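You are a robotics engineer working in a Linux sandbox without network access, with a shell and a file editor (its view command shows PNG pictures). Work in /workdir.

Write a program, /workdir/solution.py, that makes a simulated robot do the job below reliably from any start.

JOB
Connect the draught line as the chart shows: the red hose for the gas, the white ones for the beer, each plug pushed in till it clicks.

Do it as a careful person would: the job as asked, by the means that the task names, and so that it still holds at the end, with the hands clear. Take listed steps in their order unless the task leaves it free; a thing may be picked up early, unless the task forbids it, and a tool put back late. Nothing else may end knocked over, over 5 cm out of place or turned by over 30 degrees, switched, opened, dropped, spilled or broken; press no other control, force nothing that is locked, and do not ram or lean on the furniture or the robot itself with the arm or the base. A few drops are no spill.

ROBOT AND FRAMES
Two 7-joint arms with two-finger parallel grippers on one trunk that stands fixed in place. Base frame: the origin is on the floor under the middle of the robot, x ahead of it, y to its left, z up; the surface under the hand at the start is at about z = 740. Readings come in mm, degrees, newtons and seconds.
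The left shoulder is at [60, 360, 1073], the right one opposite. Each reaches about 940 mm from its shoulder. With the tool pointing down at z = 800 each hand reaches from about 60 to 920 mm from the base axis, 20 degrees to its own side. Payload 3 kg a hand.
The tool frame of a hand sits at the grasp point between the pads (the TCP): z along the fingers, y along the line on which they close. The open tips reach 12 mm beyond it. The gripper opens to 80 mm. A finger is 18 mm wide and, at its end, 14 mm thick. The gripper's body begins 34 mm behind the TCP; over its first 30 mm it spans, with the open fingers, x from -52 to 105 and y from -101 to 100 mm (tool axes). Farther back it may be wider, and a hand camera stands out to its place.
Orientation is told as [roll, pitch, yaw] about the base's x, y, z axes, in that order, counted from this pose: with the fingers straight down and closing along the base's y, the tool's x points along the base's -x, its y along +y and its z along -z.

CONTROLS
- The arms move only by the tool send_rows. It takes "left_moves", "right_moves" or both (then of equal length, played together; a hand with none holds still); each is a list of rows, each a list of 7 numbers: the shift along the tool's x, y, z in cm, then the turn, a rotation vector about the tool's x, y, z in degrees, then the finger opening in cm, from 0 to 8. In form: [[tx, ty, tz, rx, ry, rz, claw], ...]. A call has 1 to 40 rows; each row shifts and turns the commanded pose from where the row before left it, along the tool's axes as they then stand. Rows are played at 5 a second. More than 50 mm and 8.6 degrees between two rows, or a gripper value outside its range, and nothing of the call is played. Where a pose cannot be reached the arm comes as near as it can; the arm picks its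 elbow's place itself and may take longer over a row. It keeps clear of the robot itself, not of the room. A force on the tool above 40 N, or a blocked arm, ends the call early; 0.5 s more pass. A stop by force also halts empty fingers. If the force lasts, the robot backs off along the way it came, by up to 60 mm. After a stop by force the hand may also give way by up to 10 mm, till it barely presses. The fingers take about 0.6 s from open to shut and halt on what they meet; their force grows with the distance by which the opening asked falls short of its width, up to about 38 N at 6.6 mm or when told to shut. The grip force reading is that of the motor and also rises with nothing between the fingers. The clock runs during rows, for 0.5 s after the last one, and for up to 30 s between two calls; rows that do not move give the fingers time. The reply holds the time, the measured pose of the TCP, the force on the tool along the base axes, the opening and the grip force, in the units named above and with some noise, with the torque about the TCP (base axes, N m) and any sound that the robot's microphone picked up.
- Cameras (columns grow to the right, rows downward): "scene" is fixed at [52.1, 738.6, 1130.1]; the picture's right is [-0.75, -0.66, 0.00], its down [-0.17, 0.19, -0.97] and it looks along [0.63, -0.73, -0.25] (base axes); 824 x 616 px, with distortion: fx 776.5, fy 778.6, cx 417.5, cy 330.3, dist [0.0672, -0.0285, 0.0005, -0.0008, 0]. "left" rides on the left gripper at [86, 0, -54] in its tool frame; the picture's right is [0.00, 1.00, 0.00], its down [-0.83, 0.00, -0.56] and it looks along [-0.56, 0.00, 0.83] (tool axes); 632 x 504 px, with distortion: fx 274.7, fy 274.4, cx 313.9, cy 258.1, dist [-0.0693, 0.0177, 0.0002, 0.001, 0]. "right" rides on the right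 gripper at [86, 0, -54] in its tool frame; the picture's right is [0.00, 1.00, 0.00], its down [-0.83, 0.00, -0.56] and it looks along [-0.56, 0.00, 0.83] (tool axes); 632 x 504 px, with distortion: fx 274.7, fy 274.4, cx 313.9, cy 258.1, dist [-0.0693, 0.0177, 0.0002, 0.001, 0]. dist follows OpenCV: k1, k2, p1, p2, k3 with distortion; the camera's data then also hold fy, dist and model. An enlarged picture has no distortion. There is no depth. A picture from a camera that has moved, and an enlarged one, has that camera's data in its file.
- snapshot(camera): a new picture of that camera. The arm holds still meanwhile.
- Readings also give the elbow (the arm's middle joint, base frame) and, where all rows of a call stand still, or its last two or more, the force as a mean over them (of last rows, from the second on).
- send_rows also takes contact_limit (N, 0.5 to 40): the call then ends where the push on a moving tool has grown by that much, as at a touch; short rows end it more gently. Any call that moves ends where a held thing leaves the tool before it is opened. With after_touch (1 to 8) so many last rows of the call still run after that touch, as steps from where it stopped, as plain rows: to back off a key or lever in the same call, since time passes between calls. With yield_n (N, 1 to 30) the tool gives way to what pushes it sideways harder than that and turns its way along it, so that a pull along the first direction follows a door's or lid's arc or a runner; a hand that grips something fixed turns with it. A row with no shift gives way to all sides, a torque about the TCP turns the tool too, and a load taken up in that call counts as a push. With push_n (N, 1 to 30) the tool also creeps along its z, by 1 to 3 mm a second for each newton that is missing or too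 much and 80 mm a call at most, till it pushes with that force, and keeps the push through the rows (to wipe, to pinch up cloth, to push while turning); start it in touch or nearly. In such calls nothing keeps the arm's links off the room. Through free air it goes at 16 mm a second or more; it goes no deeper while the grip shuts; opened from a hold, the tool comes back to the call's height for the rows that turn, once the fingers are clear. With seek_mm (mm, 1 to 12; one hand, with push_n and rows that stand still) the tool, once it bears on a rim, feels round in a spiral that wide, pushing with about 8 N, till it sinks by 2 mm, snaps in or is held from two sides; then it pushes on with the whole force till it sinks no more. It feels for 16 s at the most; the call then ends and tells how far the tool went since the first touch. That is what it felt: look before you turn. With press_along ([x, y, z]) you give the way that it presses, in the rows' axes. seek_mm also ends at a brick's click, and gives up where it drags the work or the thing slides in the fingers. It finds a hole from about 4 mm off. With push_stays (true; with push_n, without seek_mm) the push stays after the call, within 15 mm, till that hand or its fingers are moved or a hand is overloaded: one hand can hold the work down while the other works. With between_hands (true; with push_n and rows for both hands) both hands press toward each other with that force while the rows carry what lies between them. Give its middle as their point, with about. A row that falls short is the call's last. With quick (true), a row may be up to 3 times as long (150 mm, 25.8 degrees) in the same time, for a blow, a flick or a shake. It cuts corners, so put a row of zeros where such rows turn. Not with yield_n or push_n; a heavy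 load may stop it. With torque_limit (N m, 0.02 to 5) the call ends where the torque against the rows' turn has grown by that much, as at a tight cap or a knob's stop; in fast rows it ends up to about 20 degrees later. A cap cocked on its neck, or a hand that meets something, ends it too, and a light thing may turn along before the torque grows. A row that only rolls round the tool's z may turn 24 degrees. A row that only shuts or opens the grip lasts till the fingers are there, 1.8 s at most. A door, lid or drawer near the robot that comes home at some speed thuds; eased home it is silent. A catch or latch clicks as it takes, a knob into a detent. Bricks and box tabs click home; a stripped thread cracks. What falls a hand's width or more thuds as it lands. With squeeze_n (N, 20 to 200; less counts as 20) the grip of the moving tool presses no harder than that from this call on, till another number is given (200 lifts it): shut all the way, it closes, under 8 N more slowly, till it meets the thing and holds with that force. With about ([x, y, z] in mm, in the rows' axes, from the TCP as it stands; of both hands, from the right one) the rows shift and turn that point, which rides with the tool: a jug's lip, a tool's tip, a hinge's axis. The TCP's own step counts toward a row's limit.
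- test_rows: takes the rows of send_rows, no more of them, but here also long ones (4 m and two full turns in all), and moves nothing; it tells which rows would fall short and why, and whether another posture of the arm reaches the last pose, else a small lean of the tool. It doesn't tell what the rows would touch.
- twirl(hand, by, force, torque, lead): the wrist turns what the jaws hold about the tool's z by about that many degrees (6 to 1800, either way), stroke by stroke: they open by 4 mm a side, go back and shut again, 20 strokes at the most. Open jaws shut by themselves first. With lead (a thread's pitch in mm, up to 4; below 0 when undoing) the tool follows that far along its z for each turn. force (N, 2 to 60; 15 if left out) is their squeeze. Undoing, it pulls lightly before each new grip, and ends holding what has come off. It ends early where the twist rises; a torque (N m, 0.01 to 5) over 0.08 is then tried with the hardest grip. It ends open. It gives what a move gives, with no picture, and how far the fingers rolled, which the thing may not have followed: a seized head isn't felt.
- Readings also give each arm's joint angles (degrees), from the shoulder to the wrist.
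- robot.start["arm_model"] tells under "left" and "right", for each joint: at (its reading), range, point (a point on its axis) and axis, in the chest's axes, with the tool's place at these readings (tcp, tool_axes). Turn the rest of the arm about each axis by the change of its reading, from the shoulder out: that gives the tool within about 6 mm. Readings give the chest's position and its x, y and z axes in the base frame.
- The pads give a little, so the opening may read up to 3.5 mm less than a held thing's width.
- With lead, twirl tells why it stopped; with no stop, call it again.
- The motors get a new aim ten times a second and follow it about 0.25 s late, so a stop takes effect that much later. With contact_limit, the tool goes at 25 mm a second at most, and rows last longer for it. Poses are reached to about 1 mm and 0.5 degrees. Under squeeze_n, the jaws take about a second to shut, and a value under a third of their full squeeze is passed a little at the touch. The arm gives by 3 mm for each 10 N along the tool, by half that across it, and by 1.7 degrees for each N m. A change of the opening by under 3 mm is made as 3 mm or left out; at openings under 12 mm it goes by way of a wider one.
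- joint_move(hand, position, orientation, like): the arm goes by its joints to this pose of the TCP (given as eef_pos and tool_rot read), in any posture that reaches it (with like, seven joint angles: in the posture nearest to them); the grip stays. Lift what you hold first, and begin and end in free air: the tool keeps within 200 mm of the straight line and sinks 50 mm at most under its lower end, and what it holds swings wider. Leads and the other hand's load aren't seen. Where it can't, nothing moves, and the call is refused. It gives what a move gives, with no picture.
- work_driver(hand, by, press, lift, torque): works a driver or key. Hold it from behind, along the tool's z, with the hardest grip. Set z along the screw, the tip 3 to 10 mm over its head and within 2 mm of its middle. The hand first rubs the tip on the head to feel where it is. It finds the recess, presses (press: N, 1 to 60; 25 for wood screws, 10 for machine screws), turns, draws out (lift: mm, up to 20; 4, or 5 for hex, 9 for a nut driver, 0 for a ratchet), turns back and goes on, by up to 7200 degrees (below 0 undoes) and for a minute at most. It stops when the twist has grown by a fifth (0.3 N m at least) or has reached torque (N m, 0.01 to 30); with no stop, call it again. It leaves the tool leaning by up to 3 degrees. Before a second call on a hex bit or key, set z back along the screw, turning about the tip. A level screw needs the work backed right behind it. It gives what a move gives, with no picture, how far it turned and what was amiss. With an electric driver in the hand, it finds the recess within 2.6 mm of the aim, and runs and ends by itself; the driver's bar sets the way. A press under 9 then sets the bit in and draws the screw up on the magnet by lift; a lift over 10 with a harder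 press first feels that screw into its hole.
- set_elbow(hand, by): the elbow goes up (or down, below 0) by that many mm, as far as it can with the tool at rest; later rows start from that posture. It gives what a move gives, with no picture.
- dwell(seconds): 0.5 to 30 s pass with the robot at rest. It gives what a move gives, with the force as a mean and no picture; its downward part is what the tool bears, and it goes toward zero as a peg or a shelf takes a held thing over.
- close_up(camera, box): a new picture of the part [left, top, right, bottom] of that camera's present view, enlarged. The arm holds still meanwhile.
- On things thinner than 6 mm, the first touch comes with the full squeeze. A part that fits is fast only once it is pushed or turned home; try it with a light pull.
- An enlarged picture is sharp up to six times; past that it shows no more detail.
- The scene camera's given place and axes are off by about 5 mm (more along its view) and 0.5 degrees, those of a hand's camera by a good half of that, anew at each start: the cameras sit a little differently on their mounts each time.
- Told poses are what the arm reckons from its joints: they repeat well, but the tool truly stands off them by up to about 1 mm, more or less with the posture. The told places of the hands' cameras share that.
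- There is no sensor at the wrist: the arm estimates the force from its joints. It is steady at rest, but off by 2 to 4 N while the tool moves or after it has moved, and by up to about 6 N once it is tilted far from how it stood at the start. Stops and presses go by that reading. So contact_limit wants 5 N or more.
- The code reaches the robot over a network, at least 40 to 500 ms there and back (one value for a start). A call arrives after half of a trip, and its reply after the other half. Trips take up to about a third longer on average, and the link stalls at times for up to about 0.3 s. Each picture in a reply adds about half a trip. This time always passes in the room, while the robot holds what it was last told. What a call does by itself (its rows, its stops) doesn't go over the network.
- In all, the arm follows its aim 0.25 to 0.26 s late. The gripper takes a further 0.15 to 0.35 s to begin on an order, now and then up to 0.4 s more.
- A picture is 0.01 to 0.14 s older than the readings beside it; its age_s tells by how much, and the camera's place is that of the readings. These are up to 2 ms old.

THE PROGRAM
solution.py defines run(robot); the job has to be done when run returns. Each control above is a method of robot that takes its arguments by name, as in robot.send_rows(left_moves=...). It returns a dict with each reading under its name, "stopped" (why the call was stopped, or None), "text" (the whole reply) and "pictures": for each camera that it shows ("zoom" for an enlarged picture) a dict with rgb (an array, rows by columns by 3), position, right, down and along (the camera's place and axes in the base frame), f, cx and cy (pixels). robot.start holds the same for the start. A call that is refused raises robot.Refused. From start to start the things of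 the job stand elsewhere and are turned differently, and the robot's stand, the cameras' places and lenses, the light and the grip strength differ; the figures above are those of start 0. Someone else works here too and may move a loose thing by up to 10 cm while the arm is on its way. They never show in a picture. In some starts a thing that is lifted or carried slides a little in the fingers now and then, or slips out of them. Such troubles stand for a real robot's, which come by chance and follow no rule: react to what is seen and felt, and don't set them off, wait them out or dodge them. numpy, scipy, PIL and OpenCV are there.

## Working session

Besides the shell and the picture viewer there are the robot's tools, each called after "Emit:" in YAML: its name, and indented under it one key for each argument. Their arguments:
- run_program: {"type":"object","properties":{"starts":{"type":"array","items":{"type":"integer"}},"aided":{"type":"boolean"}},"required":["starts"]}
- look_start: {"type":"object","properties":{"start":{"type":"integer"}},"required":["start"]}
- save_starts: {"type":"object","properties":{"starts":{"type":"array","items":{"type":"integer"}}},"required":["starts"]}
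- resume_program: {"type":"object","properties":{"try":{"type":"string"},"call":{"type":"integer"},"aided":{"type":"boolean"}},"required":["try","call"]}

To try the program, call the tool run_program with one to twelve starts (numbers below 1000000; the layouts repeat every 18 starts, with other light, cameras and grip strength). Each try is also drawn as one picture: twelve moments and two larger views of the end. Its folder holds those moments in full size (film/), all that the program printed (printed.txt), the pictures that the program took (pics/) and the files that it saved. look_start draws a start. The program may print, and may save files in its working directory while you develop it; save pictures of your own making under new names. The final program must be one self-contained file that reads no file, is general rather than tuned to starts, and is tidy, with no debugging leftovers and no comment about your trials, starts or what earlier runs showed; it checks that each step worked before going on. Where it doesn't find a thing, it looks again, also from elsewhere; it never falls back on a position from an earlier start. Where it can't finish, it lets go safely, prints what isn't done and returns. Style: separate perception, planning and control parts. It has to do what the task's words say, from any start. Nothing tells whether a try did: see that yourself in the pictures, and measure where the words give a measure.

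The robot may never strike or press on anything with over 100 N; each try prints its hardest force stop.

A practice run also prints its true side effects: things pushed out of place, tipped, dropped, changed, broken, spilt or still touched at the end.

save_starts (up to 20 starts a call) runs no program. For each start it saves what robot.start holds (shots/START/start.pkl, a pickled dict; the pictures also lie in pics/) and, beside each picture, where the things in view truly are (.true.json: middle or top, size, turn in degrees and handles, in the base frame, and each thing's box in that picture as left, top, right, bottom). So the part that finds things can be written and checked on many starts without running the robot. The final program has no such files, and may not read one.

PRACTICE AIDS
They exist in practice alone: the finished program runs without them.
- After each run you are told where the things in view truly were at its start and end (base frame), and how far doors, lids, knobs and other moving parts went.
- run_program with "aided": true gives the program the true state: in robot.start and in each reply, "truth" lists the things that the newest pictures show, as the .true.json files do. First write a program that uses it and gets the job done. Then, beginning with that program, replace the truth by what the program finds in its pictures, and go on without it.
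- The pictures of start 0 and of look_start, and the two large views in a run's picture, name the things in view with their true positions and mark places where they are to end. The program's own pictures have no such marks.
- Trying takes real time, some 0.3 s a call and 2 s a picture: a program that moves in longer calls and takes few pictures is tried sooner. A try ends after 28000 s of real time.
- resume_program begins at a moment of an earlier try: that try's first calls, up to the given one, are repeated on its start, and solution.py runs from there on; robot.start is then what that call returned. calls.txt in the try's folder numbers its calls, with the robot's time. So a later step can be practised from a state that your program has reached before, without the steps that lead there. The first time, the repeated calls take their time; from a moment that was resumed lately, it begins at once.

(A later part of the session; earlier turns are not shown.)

```bash
cd /workdir; sed -n 700,990p parts/30_planning.py
```

```text
        ends, tilts = np.c_[places[:, -1, :2], yaws[:, -1]], np.array([grip.tilt for grip in grips])
        return cost + self.room_cost(ends, tilts, PLUG_OPENING, np.zeros((0, 4)))

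    # How it can go on

    def plug_cost(self, chains, link, port, second):
        """Least cost of taking up a plug from where the model puts it, which is only roughly right."""
        return np.min([costs for _, _, costs in self.plug_options(chains, link, port, second, spare=20.0)], axis=0)

    def hoist_cost(self, chains):
        return BLOCKED * self.covered(chains) + np.min(
            [self.room_cost(plug_poses(chains, link), 0.0, PLUG_OPENING, chain_balls(chains, link), spare=30.0)
             for link in self.loose], axis=0)

    def second_cost(self, grips, chains):
        """Cost of getting at the other plug once the first is in."""
        cost = np.zeros(len(grips))
        for link, port in {(grip.link, grip.port) for grip in grips}:
            rows = [k for k, grip in enumerate(grips) if (grip.link, grip.port) == (link, port)]
            best = self.plug_cost(chains[rows], PLUG_LINKS[link == 0], MATE_OF[port], True)
            to_face = self.scene.face_x - chains[rows, 0 if link else -1, 0]
            cost[rows] = np.minimum(best, 2.2 + 0.2 * best) + 2.0 * ramp(to_face, 60, 10)
        return cost

    def goal_cost(self, chains):
        """Cost of plugging in a hose that is left like that."""
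        if self.seated:
            return self.plug_cost(chains, *self.loose, *self.ports, True)
        costs = []
        for link, port in itertools.product(self.loose, self.ports):
            poses, socket = plug_poses(chains, link), self.scene.sockets[port]
            toward_mate = np.sign(self.scene.sockets[MATE_OF[port]][1] - socket[1])
            later = self.plug_cost(chains, PLUG_LINKS[link == 0], MATE_OF[port], True)
            off = poses - [socket[0] - 130, socket[1] + 50 * toward_mate, 0.0]
            costs.append(self.plug_cost(chains, link, port, False) + 0.3 * np.minimum(later, BLOCKED)
                         + np.linalg.norm(off / [150, 150, 100], axis=1))
        return np.min(costs, axis=0) + 0.3 * self.overlap(chains)

    def overlap(self, chains):
        """Cost of leaving the hose on a loose one."""
        near = [ramp(distance(BALL_SHARES @ chains), 22, 6) for distance in self.movable.values()]
        return sum(0.8 * n.max(axis=1) + 0.03 * n.sum(axis=1) for n in near)

    def outlook(self, grips, chains):
        """Cost of going on from where each move leaves the hose."""
        kind = grips[0].kind
        if kind == INSERT and self.seated:
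            return 0.0
        cost = self.peril(chains) * (1.0 if kind == HOIST else 0.5) + 2 * BLOCKED * ramp(self_gap(chains), 24, 4)
        if kind == INSERT:
            return cost + self.second_cost(grips, chains) + self.covered(self.chain) * self.covered(chains)
        if kind == HOIST:
            return cost + self.goal_cost(chains)
        direct = self.goal_cost(chains) + self.covered(chains)
        return cost + (direct if self.seated else np.minimum(direct, 1.5 + self.hoist_cost(chains)))

    # The search

    def judge(self, trials, springiness):
        """The cost of each (grip, controls) and the chain that it leaves."""
        grips, controls = [grip for grip, _ in trials], np.array([controls for _, controls in trials])
        kind = grips[0].kind
        places, axes, yaws = path_poses(grips, controls)
        if kind == HOIST:
            chains, cost = self.hoisted(grips, controls[:, 3], springiness)
        else:
            chains, cost = self.dragged(grips, places, yaws, springiness)
        idle = 2.0 * ramp(np.linalg.norm(chains - self.chain, axis=2).max(axis=1), 40, 10)
        return (cost + idle + [grip.cost for grip in grips] + self.hand_cost(grips, places, axes, yaws)
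                + self.outlook(grips, chains)), chains

    def cheapest(self, trials, count):
        return [trials[k] for k in np.argsort(self.judge(trials, 1.0)[0])[:count]]

    def varied(self, grip, controls, amount):
        spread = np.array([30, 0, 0] if grip.kind == RAKE else [60, 70, 35])
        if grip.kind == INSERT:
            return controls + amount * self.random.normal(0, np.outer([0, 1, 1, 0], spread))
        onward = np.outer(np.linspace(0, 1, 4), self.random.normal(0, spread))
        bulge = self.random.normal(0, np.outer([0, 0.3, 0.3, 0], spread) * (grip.kind != RAKE))
        return controls + amount * (onward + bulge)

    def first_guess(self, grip):
        if grip.kind == HOIST:
            front, right, left = self.scene.area
            goal = self.random.uniform([front + 30, right + 50, -110], [self.scene.face_x - 70, left - 70, 110])
            controls = np.linspace(grip.start, goal + Z * (grip.start[2] - plug_poses(self.chain, grip.link)[2]), 4)
            controls[1:3, 0] = self.scene.face_x - 170
            return controls
        if grip.kind == INSERT:
            goal = np.r_[socket_pose(self.scene.sockets[grip.port], grip.port, grip.roll, -RUN_UP)[0][:2], 0.0]
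            controls = np.linspace(grip.start, goal, 4) - np.outer([0, 30, 30, 0], X)
        else:
            controls = np.linspace(grip.start, grip.start - (60 if grip.kind == RAKE else 20) * X, 4)
        return self.varied(grip, controls, self.random.uniform(0.3, 1.3))

    def reachable(self, grip, controls):
        poses = [(*floor_poses(grip.start, grip.tilt), grip.start[2]), *zip(*path_of(grip, controls, 2))]
        if grip.kind == INSERT:
            poses.append((*socket_pose(self.scene.sockets[grip.port], grip.port, grip.roll, HOME + 6), 0.0))
        else:
            poses.append((*floor_poses(controls[3], grip.tilt), controls[3, 2]))
        return all(self.arms[grip.side].posture(*pose)[1] < 2 for pose in poses)

    def failure_cost(self, grip):
        """Cost of trying again where grips have failed, the more so in the very same way."""
        here = [old for old in self.failed if np.linalg.norm(old.start[:2] - grip.start[:2]) < 10]
        alike = [old for old in here if old.side == grip.side and abs(old.start[2] - grip.start[2]) < 15]
        return 0.4 * len(here) ** 2 + 0.5 * len(alike) ** 2

    def search(self, grips, draws, amounts):
        """Moves with the grips, best first: random curves, then variations of the best by `amounts`."""
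        grips = [replace(grip, cost=grip.cost + self.failure_cost(grip)) for grip in grips if grip.cost < 2 * BLOCKED]
        if not grips:
            return []
        chance = np.exp(-2.0 * np.array([grip.cost for grip in grips]))
        drawn = [grips[k] for k in self.random.choice(len(grips), draws, p=chance / chance.sum())]
        trials = [(grip, self.first_guess(grip)) for grip in drawn]
        best = self.cheapest(trials, draws // 12)
        for amount in amounts:
            trials = [(grip, self.varied(grip, controls, amount)) for grip, controls in best for _ in range(6)]
            best = self.cheapest(best + trials, len(best))
        costs, chains = self.judge(best * 3, np.repeat([1.0, 0.6, 1.6], len(best)))
        costs = costs.reshape(3, -1).mean(axis=0)
        return [Move(self.hose, *best[k], costs[k], chains[k]) for k in np.argsort(costs) if costs[k] < BARRED]

    def first_reachable(self, moves, count):
        return list(itertools.islice((move for move in moves if self.reachable(move.grip, move.controls)), count))

    def insertions(self):
        return self.first_reachable(self.search(self.insert_grips(), 48 if self.seated else 120, (0.4, 0.2)), 1)

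    def shifts(self):
        """The best hoists, and unless those are easy, pulls and rakes."""
        moves = []
        if not self.seated:
            caught = self.hose.beneath or None in self.hose.ends or self.scene.inside(self.chain).min() < -40
            cost = sum(0.3 * times if other in self.linked else BLOCKED + 0.7 * times
                       for other, times in self.hose.beneath.items())
            grips = [replace(grip, arch=ARCH * bool(caught)) for grip in self.plug_grips(HOIST, cost)]
            moves = self.first_reachable(self.search(grips, 720, (0.4, 0.25, 0.15)), 3)
        if not moves or moves[0].grip.cost > 1.0:
            grips = itertools.chain(self.plug_grips(PULL), self.stretch_grips())
            others = self.search(grips, 240, (0.45, 0.25)) + self.search(self.rake_grips(), 96, (0.5,))
            moves += self.first_reachable(sorted(others, key=lambda move: move.cost), 3)
        return moves

    def sequel_cost(self, move):
        """Cost of the best insertion after a shift, or of hoisting the hose first."""
        later = copy.copy(self)
        later.chain = move.outcome
        if move.grip.kind == HOIST:
            later.to_upper = plan_view()
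        costs = [sequel.cost for sequel in later.search(later.insert_grips(), 36, (0.3,))] + [2 * BLOCKED + 1]
        if move.grip.kind != HOIST and not self.seated:
            costs.append(2.5 + self.hoist_cost(move.outcome[None])[0])
        return min(costs)


class Clearer(Planner):
    """Searches for the best move that takes a loose hose off the others and out of the way of `line`."""

    def goal_cost(self, chains):
        return (0.5 * fencing(self.scene, self.line, chains) + 2.0 * self.overlap(chains) + self.hoist_cost(chains)
                + BLOCKED * overhang(self.scene, chains, spare=10.0))


class Fisher(Planner):
    """Searches for a pull in a high arch that brings the dangling plug of a begun hose back on the bench."""

    def length_to(self, place):
        """Length of hose from the seated plug to a place on it."""
        points = self.hose.points
        return arc_lengths(points)[np.linalg.norm(points[:, :2] - place[:2], axis=1).argmin()]

    def edge_grips(self):
        """Grips near the edge, with the fingers wide enough for a hose that springs askew."""
        points = self.hose.points
        last_inside = np.argmax(np.r_[self.scene.inside(points) < 5, True]) - 1
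        for back, flip in itertools.product((8, 18, 28), (0, 180)):
            before, place, after = along_curve(points, arc_lengths(points)[last_inside] - back + np.arange(-8, 9, 8))
            link = 1 + int(np.linalg.norm(self.chain[1:-2] - place[:2], axis=1).argmin())
            for grip in self.grips_at(PULL, link, np.r_[place[:2], yaw_of(after - before) + flip], 50.0, 0.0):
                yield from (replace(grip, arch=arch) for arch in (100.0, 130.0, 160.0, 190.0))

    def first_guess(self, grip):
        reaches = self.random.uniform([0.3, 0.3, 0.6], [0.9, 1.1, 0.9]) * self.length_to(grip.start)
        ways = 180 + self.random.choice((-1, 1)) * self.random.uniform([0, 30, -20], [90, 110, 50])
        places = self.hose.points[0] + reaches[:, None] * heading(ways)
        turn = self.random.uniform(-170, 170) * self.random.uniform(0.6, 1.4, 3)
        return np.r_[[grip.start], np.c_[places[:, :2], grip.start[2] + turn]]

    def plug_way(self, places, free, yaws):
        """The way of the plug from the top of the arch on: it hangs toward `yaws`, then is pushed or drawn along."""
        reaches = np.sqrt(np.maximum(free ** 2 - (places[..., 2] - BENCH_Z) ** 2, (0.45 * free) ** 2))
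        way = []
        for k in range(STEPS // 2, STEPS):
            toward = yaw_of(way[-1] - places[:, k]) if way else yaws
            way.append(places[:, k] + reaches[:, k, None] * heading(toward))
        return np.stack(way, axis=1)

    def dragged(self, grips, places, yaws, springiness):
        collar, top = self.hose.points[0], STEPS // 2
        held = np.array([[self.length_to(grip.start)] for grip in grips])
        free = HOSE_LENGTH + LINKS[-1] - held
        own_yaws = link_yaws(self.chain)[[grip.link for grip in grips]]
        onward = heading(yaws + 180 * np.round((own_yaws - [grip.start[2] for grip in grips]) / 180)[:, None])
        corners = np.stack(np.broadcast_arrays(collar, collar - 30 * X, places - 30 * onward, places), axis=2)
        slack = held - np.linalg.norm(np.diff(corners, axis=2), axis=3).sum(axis=2)
        clearance = np.hypot(places[:, top, 2] - BENCH_Z, np.maximum(self.scene.inside(places[:, top]), 0)) - free[:, 0]
        hanging = yaw_of(onward[:, top] + heading(yaw_of(places[:, top] - collar)))
        ways = np.array([self.plug_way(places, free, hanging + doubt) for doubt in (0, -35, 35)])
        lines = np.concatenate([corners[:, -1, :1] + LINKS[0] * X, corners[:, -1], ways[0, :, -1:]], axis=1)[..., :2]
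        kinks = np.abs(np.diff(link_yaws(lines)))[:, 1:]
        cost = (np.maximum(20 * ramp(np.arange(STEPS), 0, 8) - slack, 0).max(axis=1) / 2
                + np.maximum(30 - clearance, 0) / 15 + ramp(slack[:, -1], 50, 130)
                + BLOCKED * ramp(kinks - [20, 70, 20], 0, 60).sum(axis=1)
                + edge_cost(self.scene.inside(ways).min(axis=2) - 15).max(axis=0)
                + shortfall(self.scene.face_x - ways[..., 0].max(axis=2), 50, 15).mean(axis=0))
        return np.array([along_curve(line, STATIONS * arc_lengths(line)[-1] / STATIONS[-1]) for line in lines]), cost

    def insertions(self):
        return []

    def shifts(self):
        return self.first_reachable(self.search(self.edge_grips(), 1200, (0.5, 0.4, 0.3, 0.2)), 1)

    def sequel_cost(self, move):
        return 0.0


def open_tasks(scene):
    """(hose, line, delay) for each way of going on.

    A begun hose comes first. The lines cross, and plugs lie freest if they are laid from the right.
    """
    def middle(line):
        return np.mean([scene.sockets[port][1] for port in line])

    for colour in ("red", "white"):
        lines = sorted((tuple(line) for c, *line in CHART if c == colour), key=middle)
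        fresh = [line for line in lines if not set(line) & set(scene.taken)]
        for hose in (hose for hose in scene.hoses if hose.colour == colour):
            if not hose.ports:
                yield from ((hose, line, 6.0 + 3.5 * k) for k, line in enumerate(fresh))
            elif len(hose.ports) == 1 and MATE_OF[hose.ports[0]] not in scene.taken:
                yield hose, next(line for line in lines if hose.ports[0] in line), 0.0


def choose_move(scene, arms, failed, spent, random):
    """The best next move: with a hose whose turn it is, or with one that is in the way of that.

    `spent` counts the moves toward each line since the last click: they make a risky insertion,
    or another line, more welcome.
    """
    def hindrances(hose, line):
        """The cost of going on with each other loose hose where it is."""
        return {other: fencing(scene, line, chain_of(other)) + 2 * BLOCKED * (other in hose.beneath)
                + 2 * BLOCKED * overhang(scene, chain_of(other)) * (not hose.ports)
                for other in scene.hoses if other is not hose and not other.ports}

    def least_cost(task):
        hose, line, delay = task
        return delay + 0.6 * spent[line] + 1.0 + sum(min(cost, 4.0) for cost in hindrances(hose, line).values())

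    def offers(hose, line):
        """(cost, move) of the ways to get on with a hose."""
        planner = (Fisher if dangles(scene, hose) else Planner)(scene, hose, line, arms, failed, random)
        hindering = hindrances(hose, line)
        if not planner.ports:
            return []
        shift_cost = 0.2 + 0.4 * spent[line]
        unsure = hose.ports and hose.colour == "white" and hose.certainty < 6 - spent[line]
        found = [] if unsure else [(move.cost, move) for move in planner.insertions()]
        if not found or found[0][0] > 1.2 + shift_cost:
            found += [(move.cost + shift_cost + planner.sequel_cost(move), move) for move in planner.shifts()]
        for other, cost in hindering.items():
            if cost > 4.0:
                found += [(move.cost + shift_cost + 3.5 - cost, move)
                          for move in Clearer(scene, other, line, arms, failed, random).shifts()]
        return [(cost + sum(hindering.values()), move) for cost, move in found]

    best = None
    for hose, line, delay in sorted(open_tasks(scene), key=least_cost):
        if best and best.cost < least_cost((hose, line, delay)) + 0.5:
            break
        for cost, move in offers(hose, line):
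            move = replace(move, cost=cost + delay + 0.6 * spent[line], line=line)
            best = move if best is None or move.cost < best.cost else best
    return best
```

```bash
cd /workdir; cat parts/40_control.py
```

```text
# ---------------------------------------------------------------------------------------------
# Control
# ---------------------------------------------------------------------------------------------

CAMERA_MOUNT = np.array([86.0, 0.0, -54.0, 0.0, 0.0, 0.0])
PUSH = 28.0


class Hand:
    """One arm with its gripper and camera. Rows count from the pose last told, which is kept here."""

    def __init__(self, robot, side):
        self.robot, self.side = robot, side
        self.arm = Arm(robot.start, side)
        self.mount = CAMERA_MOUNT
        self.clicked = self.popped = False      # the sounds of a plug that goes home and of one that comes out
        self.note(robot.start)
        self.aim, self.opening = (self.position, self.axes), 80.0
        self.lens = robot.start["pictures"][side]
        self.lens_axes = {key: self.axes.T @ self.lens[key] for key in ("right", "down", "along")}
        self.parked = False

    def note(self, reply):
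        self.position = np.array(reply[self.side + "_eef_pos"], float)
        self.axes = Rotation.from_euler("xyz", reply[self.side + "_tool_rot"], degrees=True).as_matrix() @ FINGERS_DOWN
        self.width = reply[self.side + "_grip_width"]
        self.report = reply["text"]
        sounds = " ".join(re.findall(r"^heard.*", self.report, re.MULTILINE))
        self.clicked |= "snap" in sounds or "click" in sounds
        self.popped |= "pop" in sounds

    def rows_through(self, poses, step, turn):
        place, axes = self.aim
        rows = []
        for goal, goal_axes in poses:
            whole = Rotation.from_matrix(axes.T @ goal_axes).as_rotvec(degrees=True)
            count = int(max(1, np.ceil(np.linalg.norm(goal - place) / step), np.ceil(np.linalg.norm(whole) / turn)))
            for _ in range(count):
                rows.append([*(axes.T @ (goal - place) / count / 10), *(whole / count), self.opening / 10])
                axes = axes @ Rotation.from_rotvec(whole / count, degrees=True).as_matrix()
            place = goal
        return np.array(rows).tolist()

    def send(self, rows, **options):
        """Play rows; returns whether they ran to their end."""
        self.parked = False
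        for first in range(0, len(rows), 40):
            reply = self.robot.send_rows(**{self.side + "_moves": rows[first:first + 40]}, **options)
            self.note(reply)
            place, axes = self.aim
            for row in rows[first:first + 40]:
                place = place + 10 * axes @ row[:3]
                axes = axes @ Rotation.from_rotvec(row[3:6], degrees=True).as_matrix()
            short = np.linalg.norm(place - self.position) > 4 or np.trace(axes.T @ self.axes) < 2.995
            self.aim = (self.position, self.axes) if reply["stopped"] or short or "push_n" in options else (place, axes)
            if reply["stopped"] or short and "push_n" not in options:
                return False
        return True

    def move(self, *poses, step=40.0, turn=8.0, **options):
        return self.send(self.rows_through(poses, step, turn), **options)

    def shift(self, offset, **options):
        return self.move((self.aim[0] + offset, self.aim[1]), **options)

    def in_reach(self, *poses):
        rows = self.rows_through(poses, 1000.0, 90.0)
        return "fall short" not in self.robot.test_rows(**{self.side + "_moves": rows})["text"]

    def grip(self, opening):
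        self.opening = opening
        self.send([[0, 0, 0, 0, 0, 0, opening / 10]] * 2)

    def press(self, rows, force, **options):
        """Play rows while pressing toward the appliances, and hold still for a second after them."""
        self.send(rows + [[0, 0, 0, 0, 0, 0, self.opening / 10]] * 5, push_n=force,
                  press_along=(self.axes.T @ X).tolist(), **options)

    def seek(self):
        """Feel round for a socket ahead and push in; returns whether it was found."""
        self.press([], PUSH, seek_mm=6)
        told = re.search(r"since the first touch: \[(.*?)\]", self.report)
        went = np.array(told[1].split(","), float) if told else np.zeros(3)
        return (went[0] > 3.5 or "bears again" in self.report) and abs(went @ self.axes[:, 1]) < 3.5

    def settle(self):
        """With no load on the hand, it stands where it was last told to."""
        self.aim = self.position, self.axes

    def rise(self):
        if self.position[2] < HOVER_Z - 5:
            self.shift((HOVER_Z - self.aim[0][2]) * Z)

    def swing(self, place, axes, yaw):
        """Move by the joints, into the posture that suits that yaw; returns whether the hand arrived."""
        self.parked = False
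        posture, _ = self.arm.posture(place, axes, yaw)
        angles = Rotation.from_matrix(axes @ FINGERS_DOWN).as_euler("xyz", degrees=True)
        try:
            self.note(self.robot.joint_move(hand=self.side, position=place.tolist(), orientation=angles.tolist(),
                                            like=posture.tolist()))
        except self.robot.Refused:
            return False
        arrived = np.linalg.norm(self.position - place) < 5
        self.aim = (place, axes) if arrived else (self.position, self.axes)
        return arrived

    def jump(self, *goal):
        """Go to a (place, axes, yaw) high above the bench, if need be by way of an easy pose."""
        easy = np.array([500.0, -100.0 * self.arm.sign, BENCH_Z + 380]), FINGERS_DOWN, 0.0
        if not (self.swing(*goal) or self.swing(*easy) and self.swing(*goal)):
            raise Trouble(f"the {self.side} hand cannot get there")

    def park(self):
        if not self.parked:
            self.rise()
            self.jump(np.array([350.0, -480.0 * self.arm.sign, BENCH_Z + 380]), FINGERS_DOWN, 0.0)
            self.parked = True

    def place_camera(self, eye, yaw, tilt, roll=0.0):
        axes = hand_axes(yaw, tilt, roll)
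        self.jump(eye - axes @ self.mount[:3], axes, yaw)

    def look(self, points=None):
        """A picture; with `points`, an enlarged one of the part that holds them."""
        if points is None:
            reply = self.robot.snapshot(camera=self.side)
        else:
            lens = dict(self.lens, **{key: self.axes @ axis for key, axis in self.lens_axes.items()})
            uv = View(lens, self.position, self.axes, self.mount).project(points)
            size = np.array(self.lens["rgb"].shape[1::-1])
            low = np.clip(uv.min(axis=0), 0, size - 60)
            high = np.clip(uv.max(axis=0), low + 60, size)
            reply = self.robot.close_up(camera=self.side, box=np.r_[low, high].astype(int).tolist())
        return View(next(iter(reply["pictures"].values())), self.position, self.axes, self.mount)

    def look_round(self, point, reach):
        return self.look(point + np.c_[grid((-reach, reach), (-reach, reach)), np.zeros(4)])


def hover(hand, grip, height):
    """Bring the upright, open hand over the place of a grip."""
    hand.jump(np.r_[grip.start[:2], HOVER_Z], hand_axes(grip.start[2]), grip.start[2])
    hand.opening = grip.opening
    if not hand.shift((BENCH_Z + height - HOVER_Z) * Z):
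        raise Trouble("the place is out of reach")


def look_from_beside(hand, scene, point, yaw):
    """Views of a point from one side of the hand's place: one, or none if there is no room."""
    above, axes = hand.aim
    beside = max((above + side * axes[:, 1] for side in (-100, 100)),
                 key=lambda place: min(scene.firm_gap(place, axes), 20) - hand.arm.strain(place, axes, yaw))
    views = [hand.look_round(point, 35)] if scene.firm_gap(beside, axes) > 5 and hand.move((beside, axes)) else []
    hand.move((above, axes))
    return views


def aim_at_plug(hand, scene, move):
    """Look at the plug from several places; returns the pose in which to grip it and the plug as seen."""
    grip, colour = move.grip, move.hose.colour
    seen = move.hose.ends[grip.link > 0]
    hover(hand, grip, 140)
    views = [hand.look_round(seen.centre, 40)]
    plug, contrast = fit_plug(views, colour, seen, 8)
    if contrast < 0.7 or abs(plug.yaw - seen.yaw) > 15:
        raise Trouble("the plug is not where it was")
    if grip.kind == INSERT:
        views += look_from_beside(hand, scene, plug.centre, grip.start[2])
    place, axes = hold_pose(scene, grip, plug)
    if not hand.move((place + 55 * Z, axes), step=20):
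        raise Trouble("the plug is out of reach")
    views.append(hand.look_round(plug.centre, 30))
    plug, contrast = fit_plug(views, colour, plug, 2)
    if contrast < 0.55:
        raise Trouble("the plug has moved")
    return hold_pose(scene, grip, plug), plug


def aim_at_stretch(hand, move):
    """Look along the stretch of hose from close by; returns the pose in which to grip it."""
    grip = move.grip
    hover(hand, grip, 80)
    spot = move.hose.points[np.linalg.norm(move.hose.points[:, :2] - grip.start[:2], axis=1).argmin()]
    spot = np.r_[grip.start[:2], spot[2]]
    search = grip.opening / 2 + 4
    shift, contrast = find_stretch(hand.look_round(spot, search + 21), move.hose.colour, spot, grip.start[2], search)
    if contrast < 0.6:
        raise Trouble("the hose is not where it was")
    place, axes = floor_poses(grip.start, 0.0)
    return place + shift * heading(grip.start[2] + 90), axes


def aim_at_rake(hand, move):
    """See from close by that the hose still lies as it did; returns the pose in which to begin raking."""
    grip, points = move.grip, move.hose.points
    hover(hand, grip, 140)
    k = np.linalg.norm(points[1:-1, :2] - grip.start[:2], axis=1).argmin() + 1
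    view = hand.look_round(points[k], 35)
    shift, contrast = find_stretch(view, move.hose.colour, points[k], yaw_of(points[k + 1] - points[k - 1]))
    if contrast < 0.5 or abs(shift) > 4:
        raise Trouble("the hose is not where it was")
    place, axes = floor_poses(grip.start, grip.tilt)
    if not hand.move((np.r_[place[:2], hand.aim[0][2]], axes)):
        raise Trouble("the place is out of reach")
    return place, axes


def aim(hand, scene, move):
    """The pose in which the move begins, and the plug there, if any."""
    grip = move.grip
    if grip.on_plug:
        return aim_at_plug(hand, scene, move)
    return (aim_at_stretch(hand, move) if grip.kind == PULL else aim_at_rake(hand, move)), None


def lower(hand, place, axes):
    """Lower the open fingers to the bench."""
    hand.move((np.r_[place[:2], place[2] + 50], axes), step=20)
    if not hand.move((place, axes), step=10, contact_limit=9) and hand.position[2] > place[2] + 1.5:
        raise Trouble("the fingers met something")


def check_hold(hand, width):
    if not width - 3.5 < hand.width < width + 2.5:
        raise Trouble(f"the fingers are {hand.width:.0f} mm apart, not {width:.0f}")


def take_hold(hand, grip):
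    """Shut the fingers. If they shut on nothing, the hose may be propped up: try further up."""
    hand.grip(0.0)
    for _ in range(2):
        if hand.width < 2:
            hand.grip(grip.opening)
            hand.shift(14 * Z, step=14)
            hand.grip(0.0)
    check_hold(hand, grip.width)


def pick_route(hand, scene, move, first):
    """A route for the move that the arm can play, at best one that leaves the wrist unwound."""
    grip, ending, proof = move.grip, [], []
    if grip.kind == INSERT:
        place, axes = socket_pose(scene.sockets[grip.port], grip.port, grip.roll, HOME + 4)
        ending, proof = [(place, axes)], [(place - 60 * X, axes), (place - 60 * X + 40 * Z, FINGERS_DOWN)]
    for extra in (ending + proof, ending):
        for route in routes(scene, move, hand.arm):
            if hand.in_reach(first, *route, *extra):
                return route
    raise Trouble("the move is out of reach")


def carry(hand, scene, move, route):
    """Take the hose along the route, feeling for snags unless it hangs free."""
    feeling = {"contact_limit": 14}
    backed_out = hand.aim[0] + backing_out(scene, move), hand.aim[1]
    if not (hand.move(backed_out, route[0], step=18, **feeling)
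            and hand.move(*route[1:], step=15, turn=6, **({} if move.grip.kind == HOIST else feeling))):
        raise Trouble("the hose has caught on something or slipped")


def push_home(hand, pose):
    """Push on a plug whose stem is in a socket till it clicks; `pose` gives the hand's pose for a depth."""
    def depth():
        return hand.position[0] - pose(0)[0][0]

    def push():
        hand.shift((HOME + 9 - depth()) * X, step=1.2, contact_limit=34)

    place, axes = pose(0)
    up = np.cross(X, axes[:, 1])
    offset = (hand.position - place) @ up
    if abs(offset) < 2.5:
        push()
    for beyond in (0, 2, 5):        # aslant in the fingers: it straightens as the hand comes in line with the socket
        if not hand.clicked and depth() < HOME - 2:
            hand.press(hand.rows_through([(pose(depth())[0] - np.copysign(beyond, offset) * up, axes)], 0.8, 1.0), PUSH)
    if not hand.clicked and depth() > HOME - 4:
        push()
    if not hand.clicked and depth() > HOME - 2:     # slid back in the fingers: take it anew
        hand.grip(PLUG_OPENING)
        hand.settle()
        hand.move(pose(HOME - 7), step=3, turn=3)
        hand.grip(0.0)
        push()


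def plug_in(hand, socket, grip, tip):
    """Push the plug in hand into the socket till it clicks; `tip` is the end of its stem in the tool frame."""
    def pose(depth):
        axes = hand_axes(0.0, grip.tilt, grip.roll)
        return socket + depth * X - axes @ tip, axes

    hand.clicked = False
    hand.move(pose(-20), step=15, contact_limit=20)
    hand.move(pose(-3), step=10, contact_limit=8)
    check_hold(hand, grip.width)
    if hand.seek() and not hand.clicked:
        push_home(hand, pose)
    if not hand.clicked:
        hand.shift(-10 * X, step=3)
        hand.shift((pose(-20)[0][0] - hand.aim[0][0]) * X, step=10, contact_limit=20)
        hand.settle()
        raise Trouble("the plug does not click")
    hand.press([], PUSH)        # it clicks a little before it is all the way home
    hand.grip(PLUG_OPENING)
    hand.shift(-50 * hand.axes[:, 2], step=15)


def press_again(hand, place, axes):
    """Grip a plug that stands in its socket, at that pose, and push till it clicks or goes no further."""
    above = place - 50 * axes[:, 2]
    hand.jump(np.r_[above[:2], HOVER_Z], axes, 0.0)
    hand.opening = PLUG_OPENING
    try:
        if not (hand.move((above + 30 * Z, axes))
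                and hand.move((above, axes), (place, axes), step=10, contact_limit=9)):
            raise Trouble("the fingers met something")
        hand.grip(0.0)
        check_hold(hand, 2 * PLUG_RADIUS)
        hand.clicked = False
        if hand.shift(22 * X, step=1.2, contact_limit=34) and not hand.clicked:
            raise Trouble("the plug slides in the fingers")
        hand.press([], PUSH)
    finally:
        hand.grip(PLUG_OPENING)
        hand.shift(-50 * hand.axes[:, 2], step=15, contact_limit=12)
        withdraw(hand)


def carry_back(hand, route):
    """Take what is still in hand back along the route."""
    if hand.width > 2:
        nearest = np.argmin([np.linalg.norm(place - hand.position) + 50 * np.linalg.norm(axes - hand.axes)
                             for place, axes in route])
        hand.move(*route[nearest::-1], step=18, turn=7, contact_limit=20)


def rise_freely(hand):
    """Rise from the bench; returns False, back down again, if a hose has hooked on a finger."""
    start = hand.aim[0][2]
    for height in (BENCH_Z + 85, HOVER_Z):
        if hand.aim[0][2] < height and not hand.shift((height - hand.aim[0][2]) * Z, step=20, contact_limit=12):
            hand.shift(min(start + 5 - hand.aim[0][2], 0.0) * Z, step=20)
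            return False
        hand.opening = 80.0
    return True


def withdraw(hand):
    for opening in (50.0, 80.0, 30.0):
        if rise_freely(hand):
            return
        hand.grip(opening)


def let_go(hand, grip):
    """Put down what the hand still holds, and rise."""
    if hand.opening == 0:
        if hand.width > 2:
            hand.shift(min(floor_height(grip.tilt) + 4 - hand.aim[0][2], 0.0) * Z, step=10, contact_limit=8)
        hand.grip(grip.opening)
    withdraw(hand)
```

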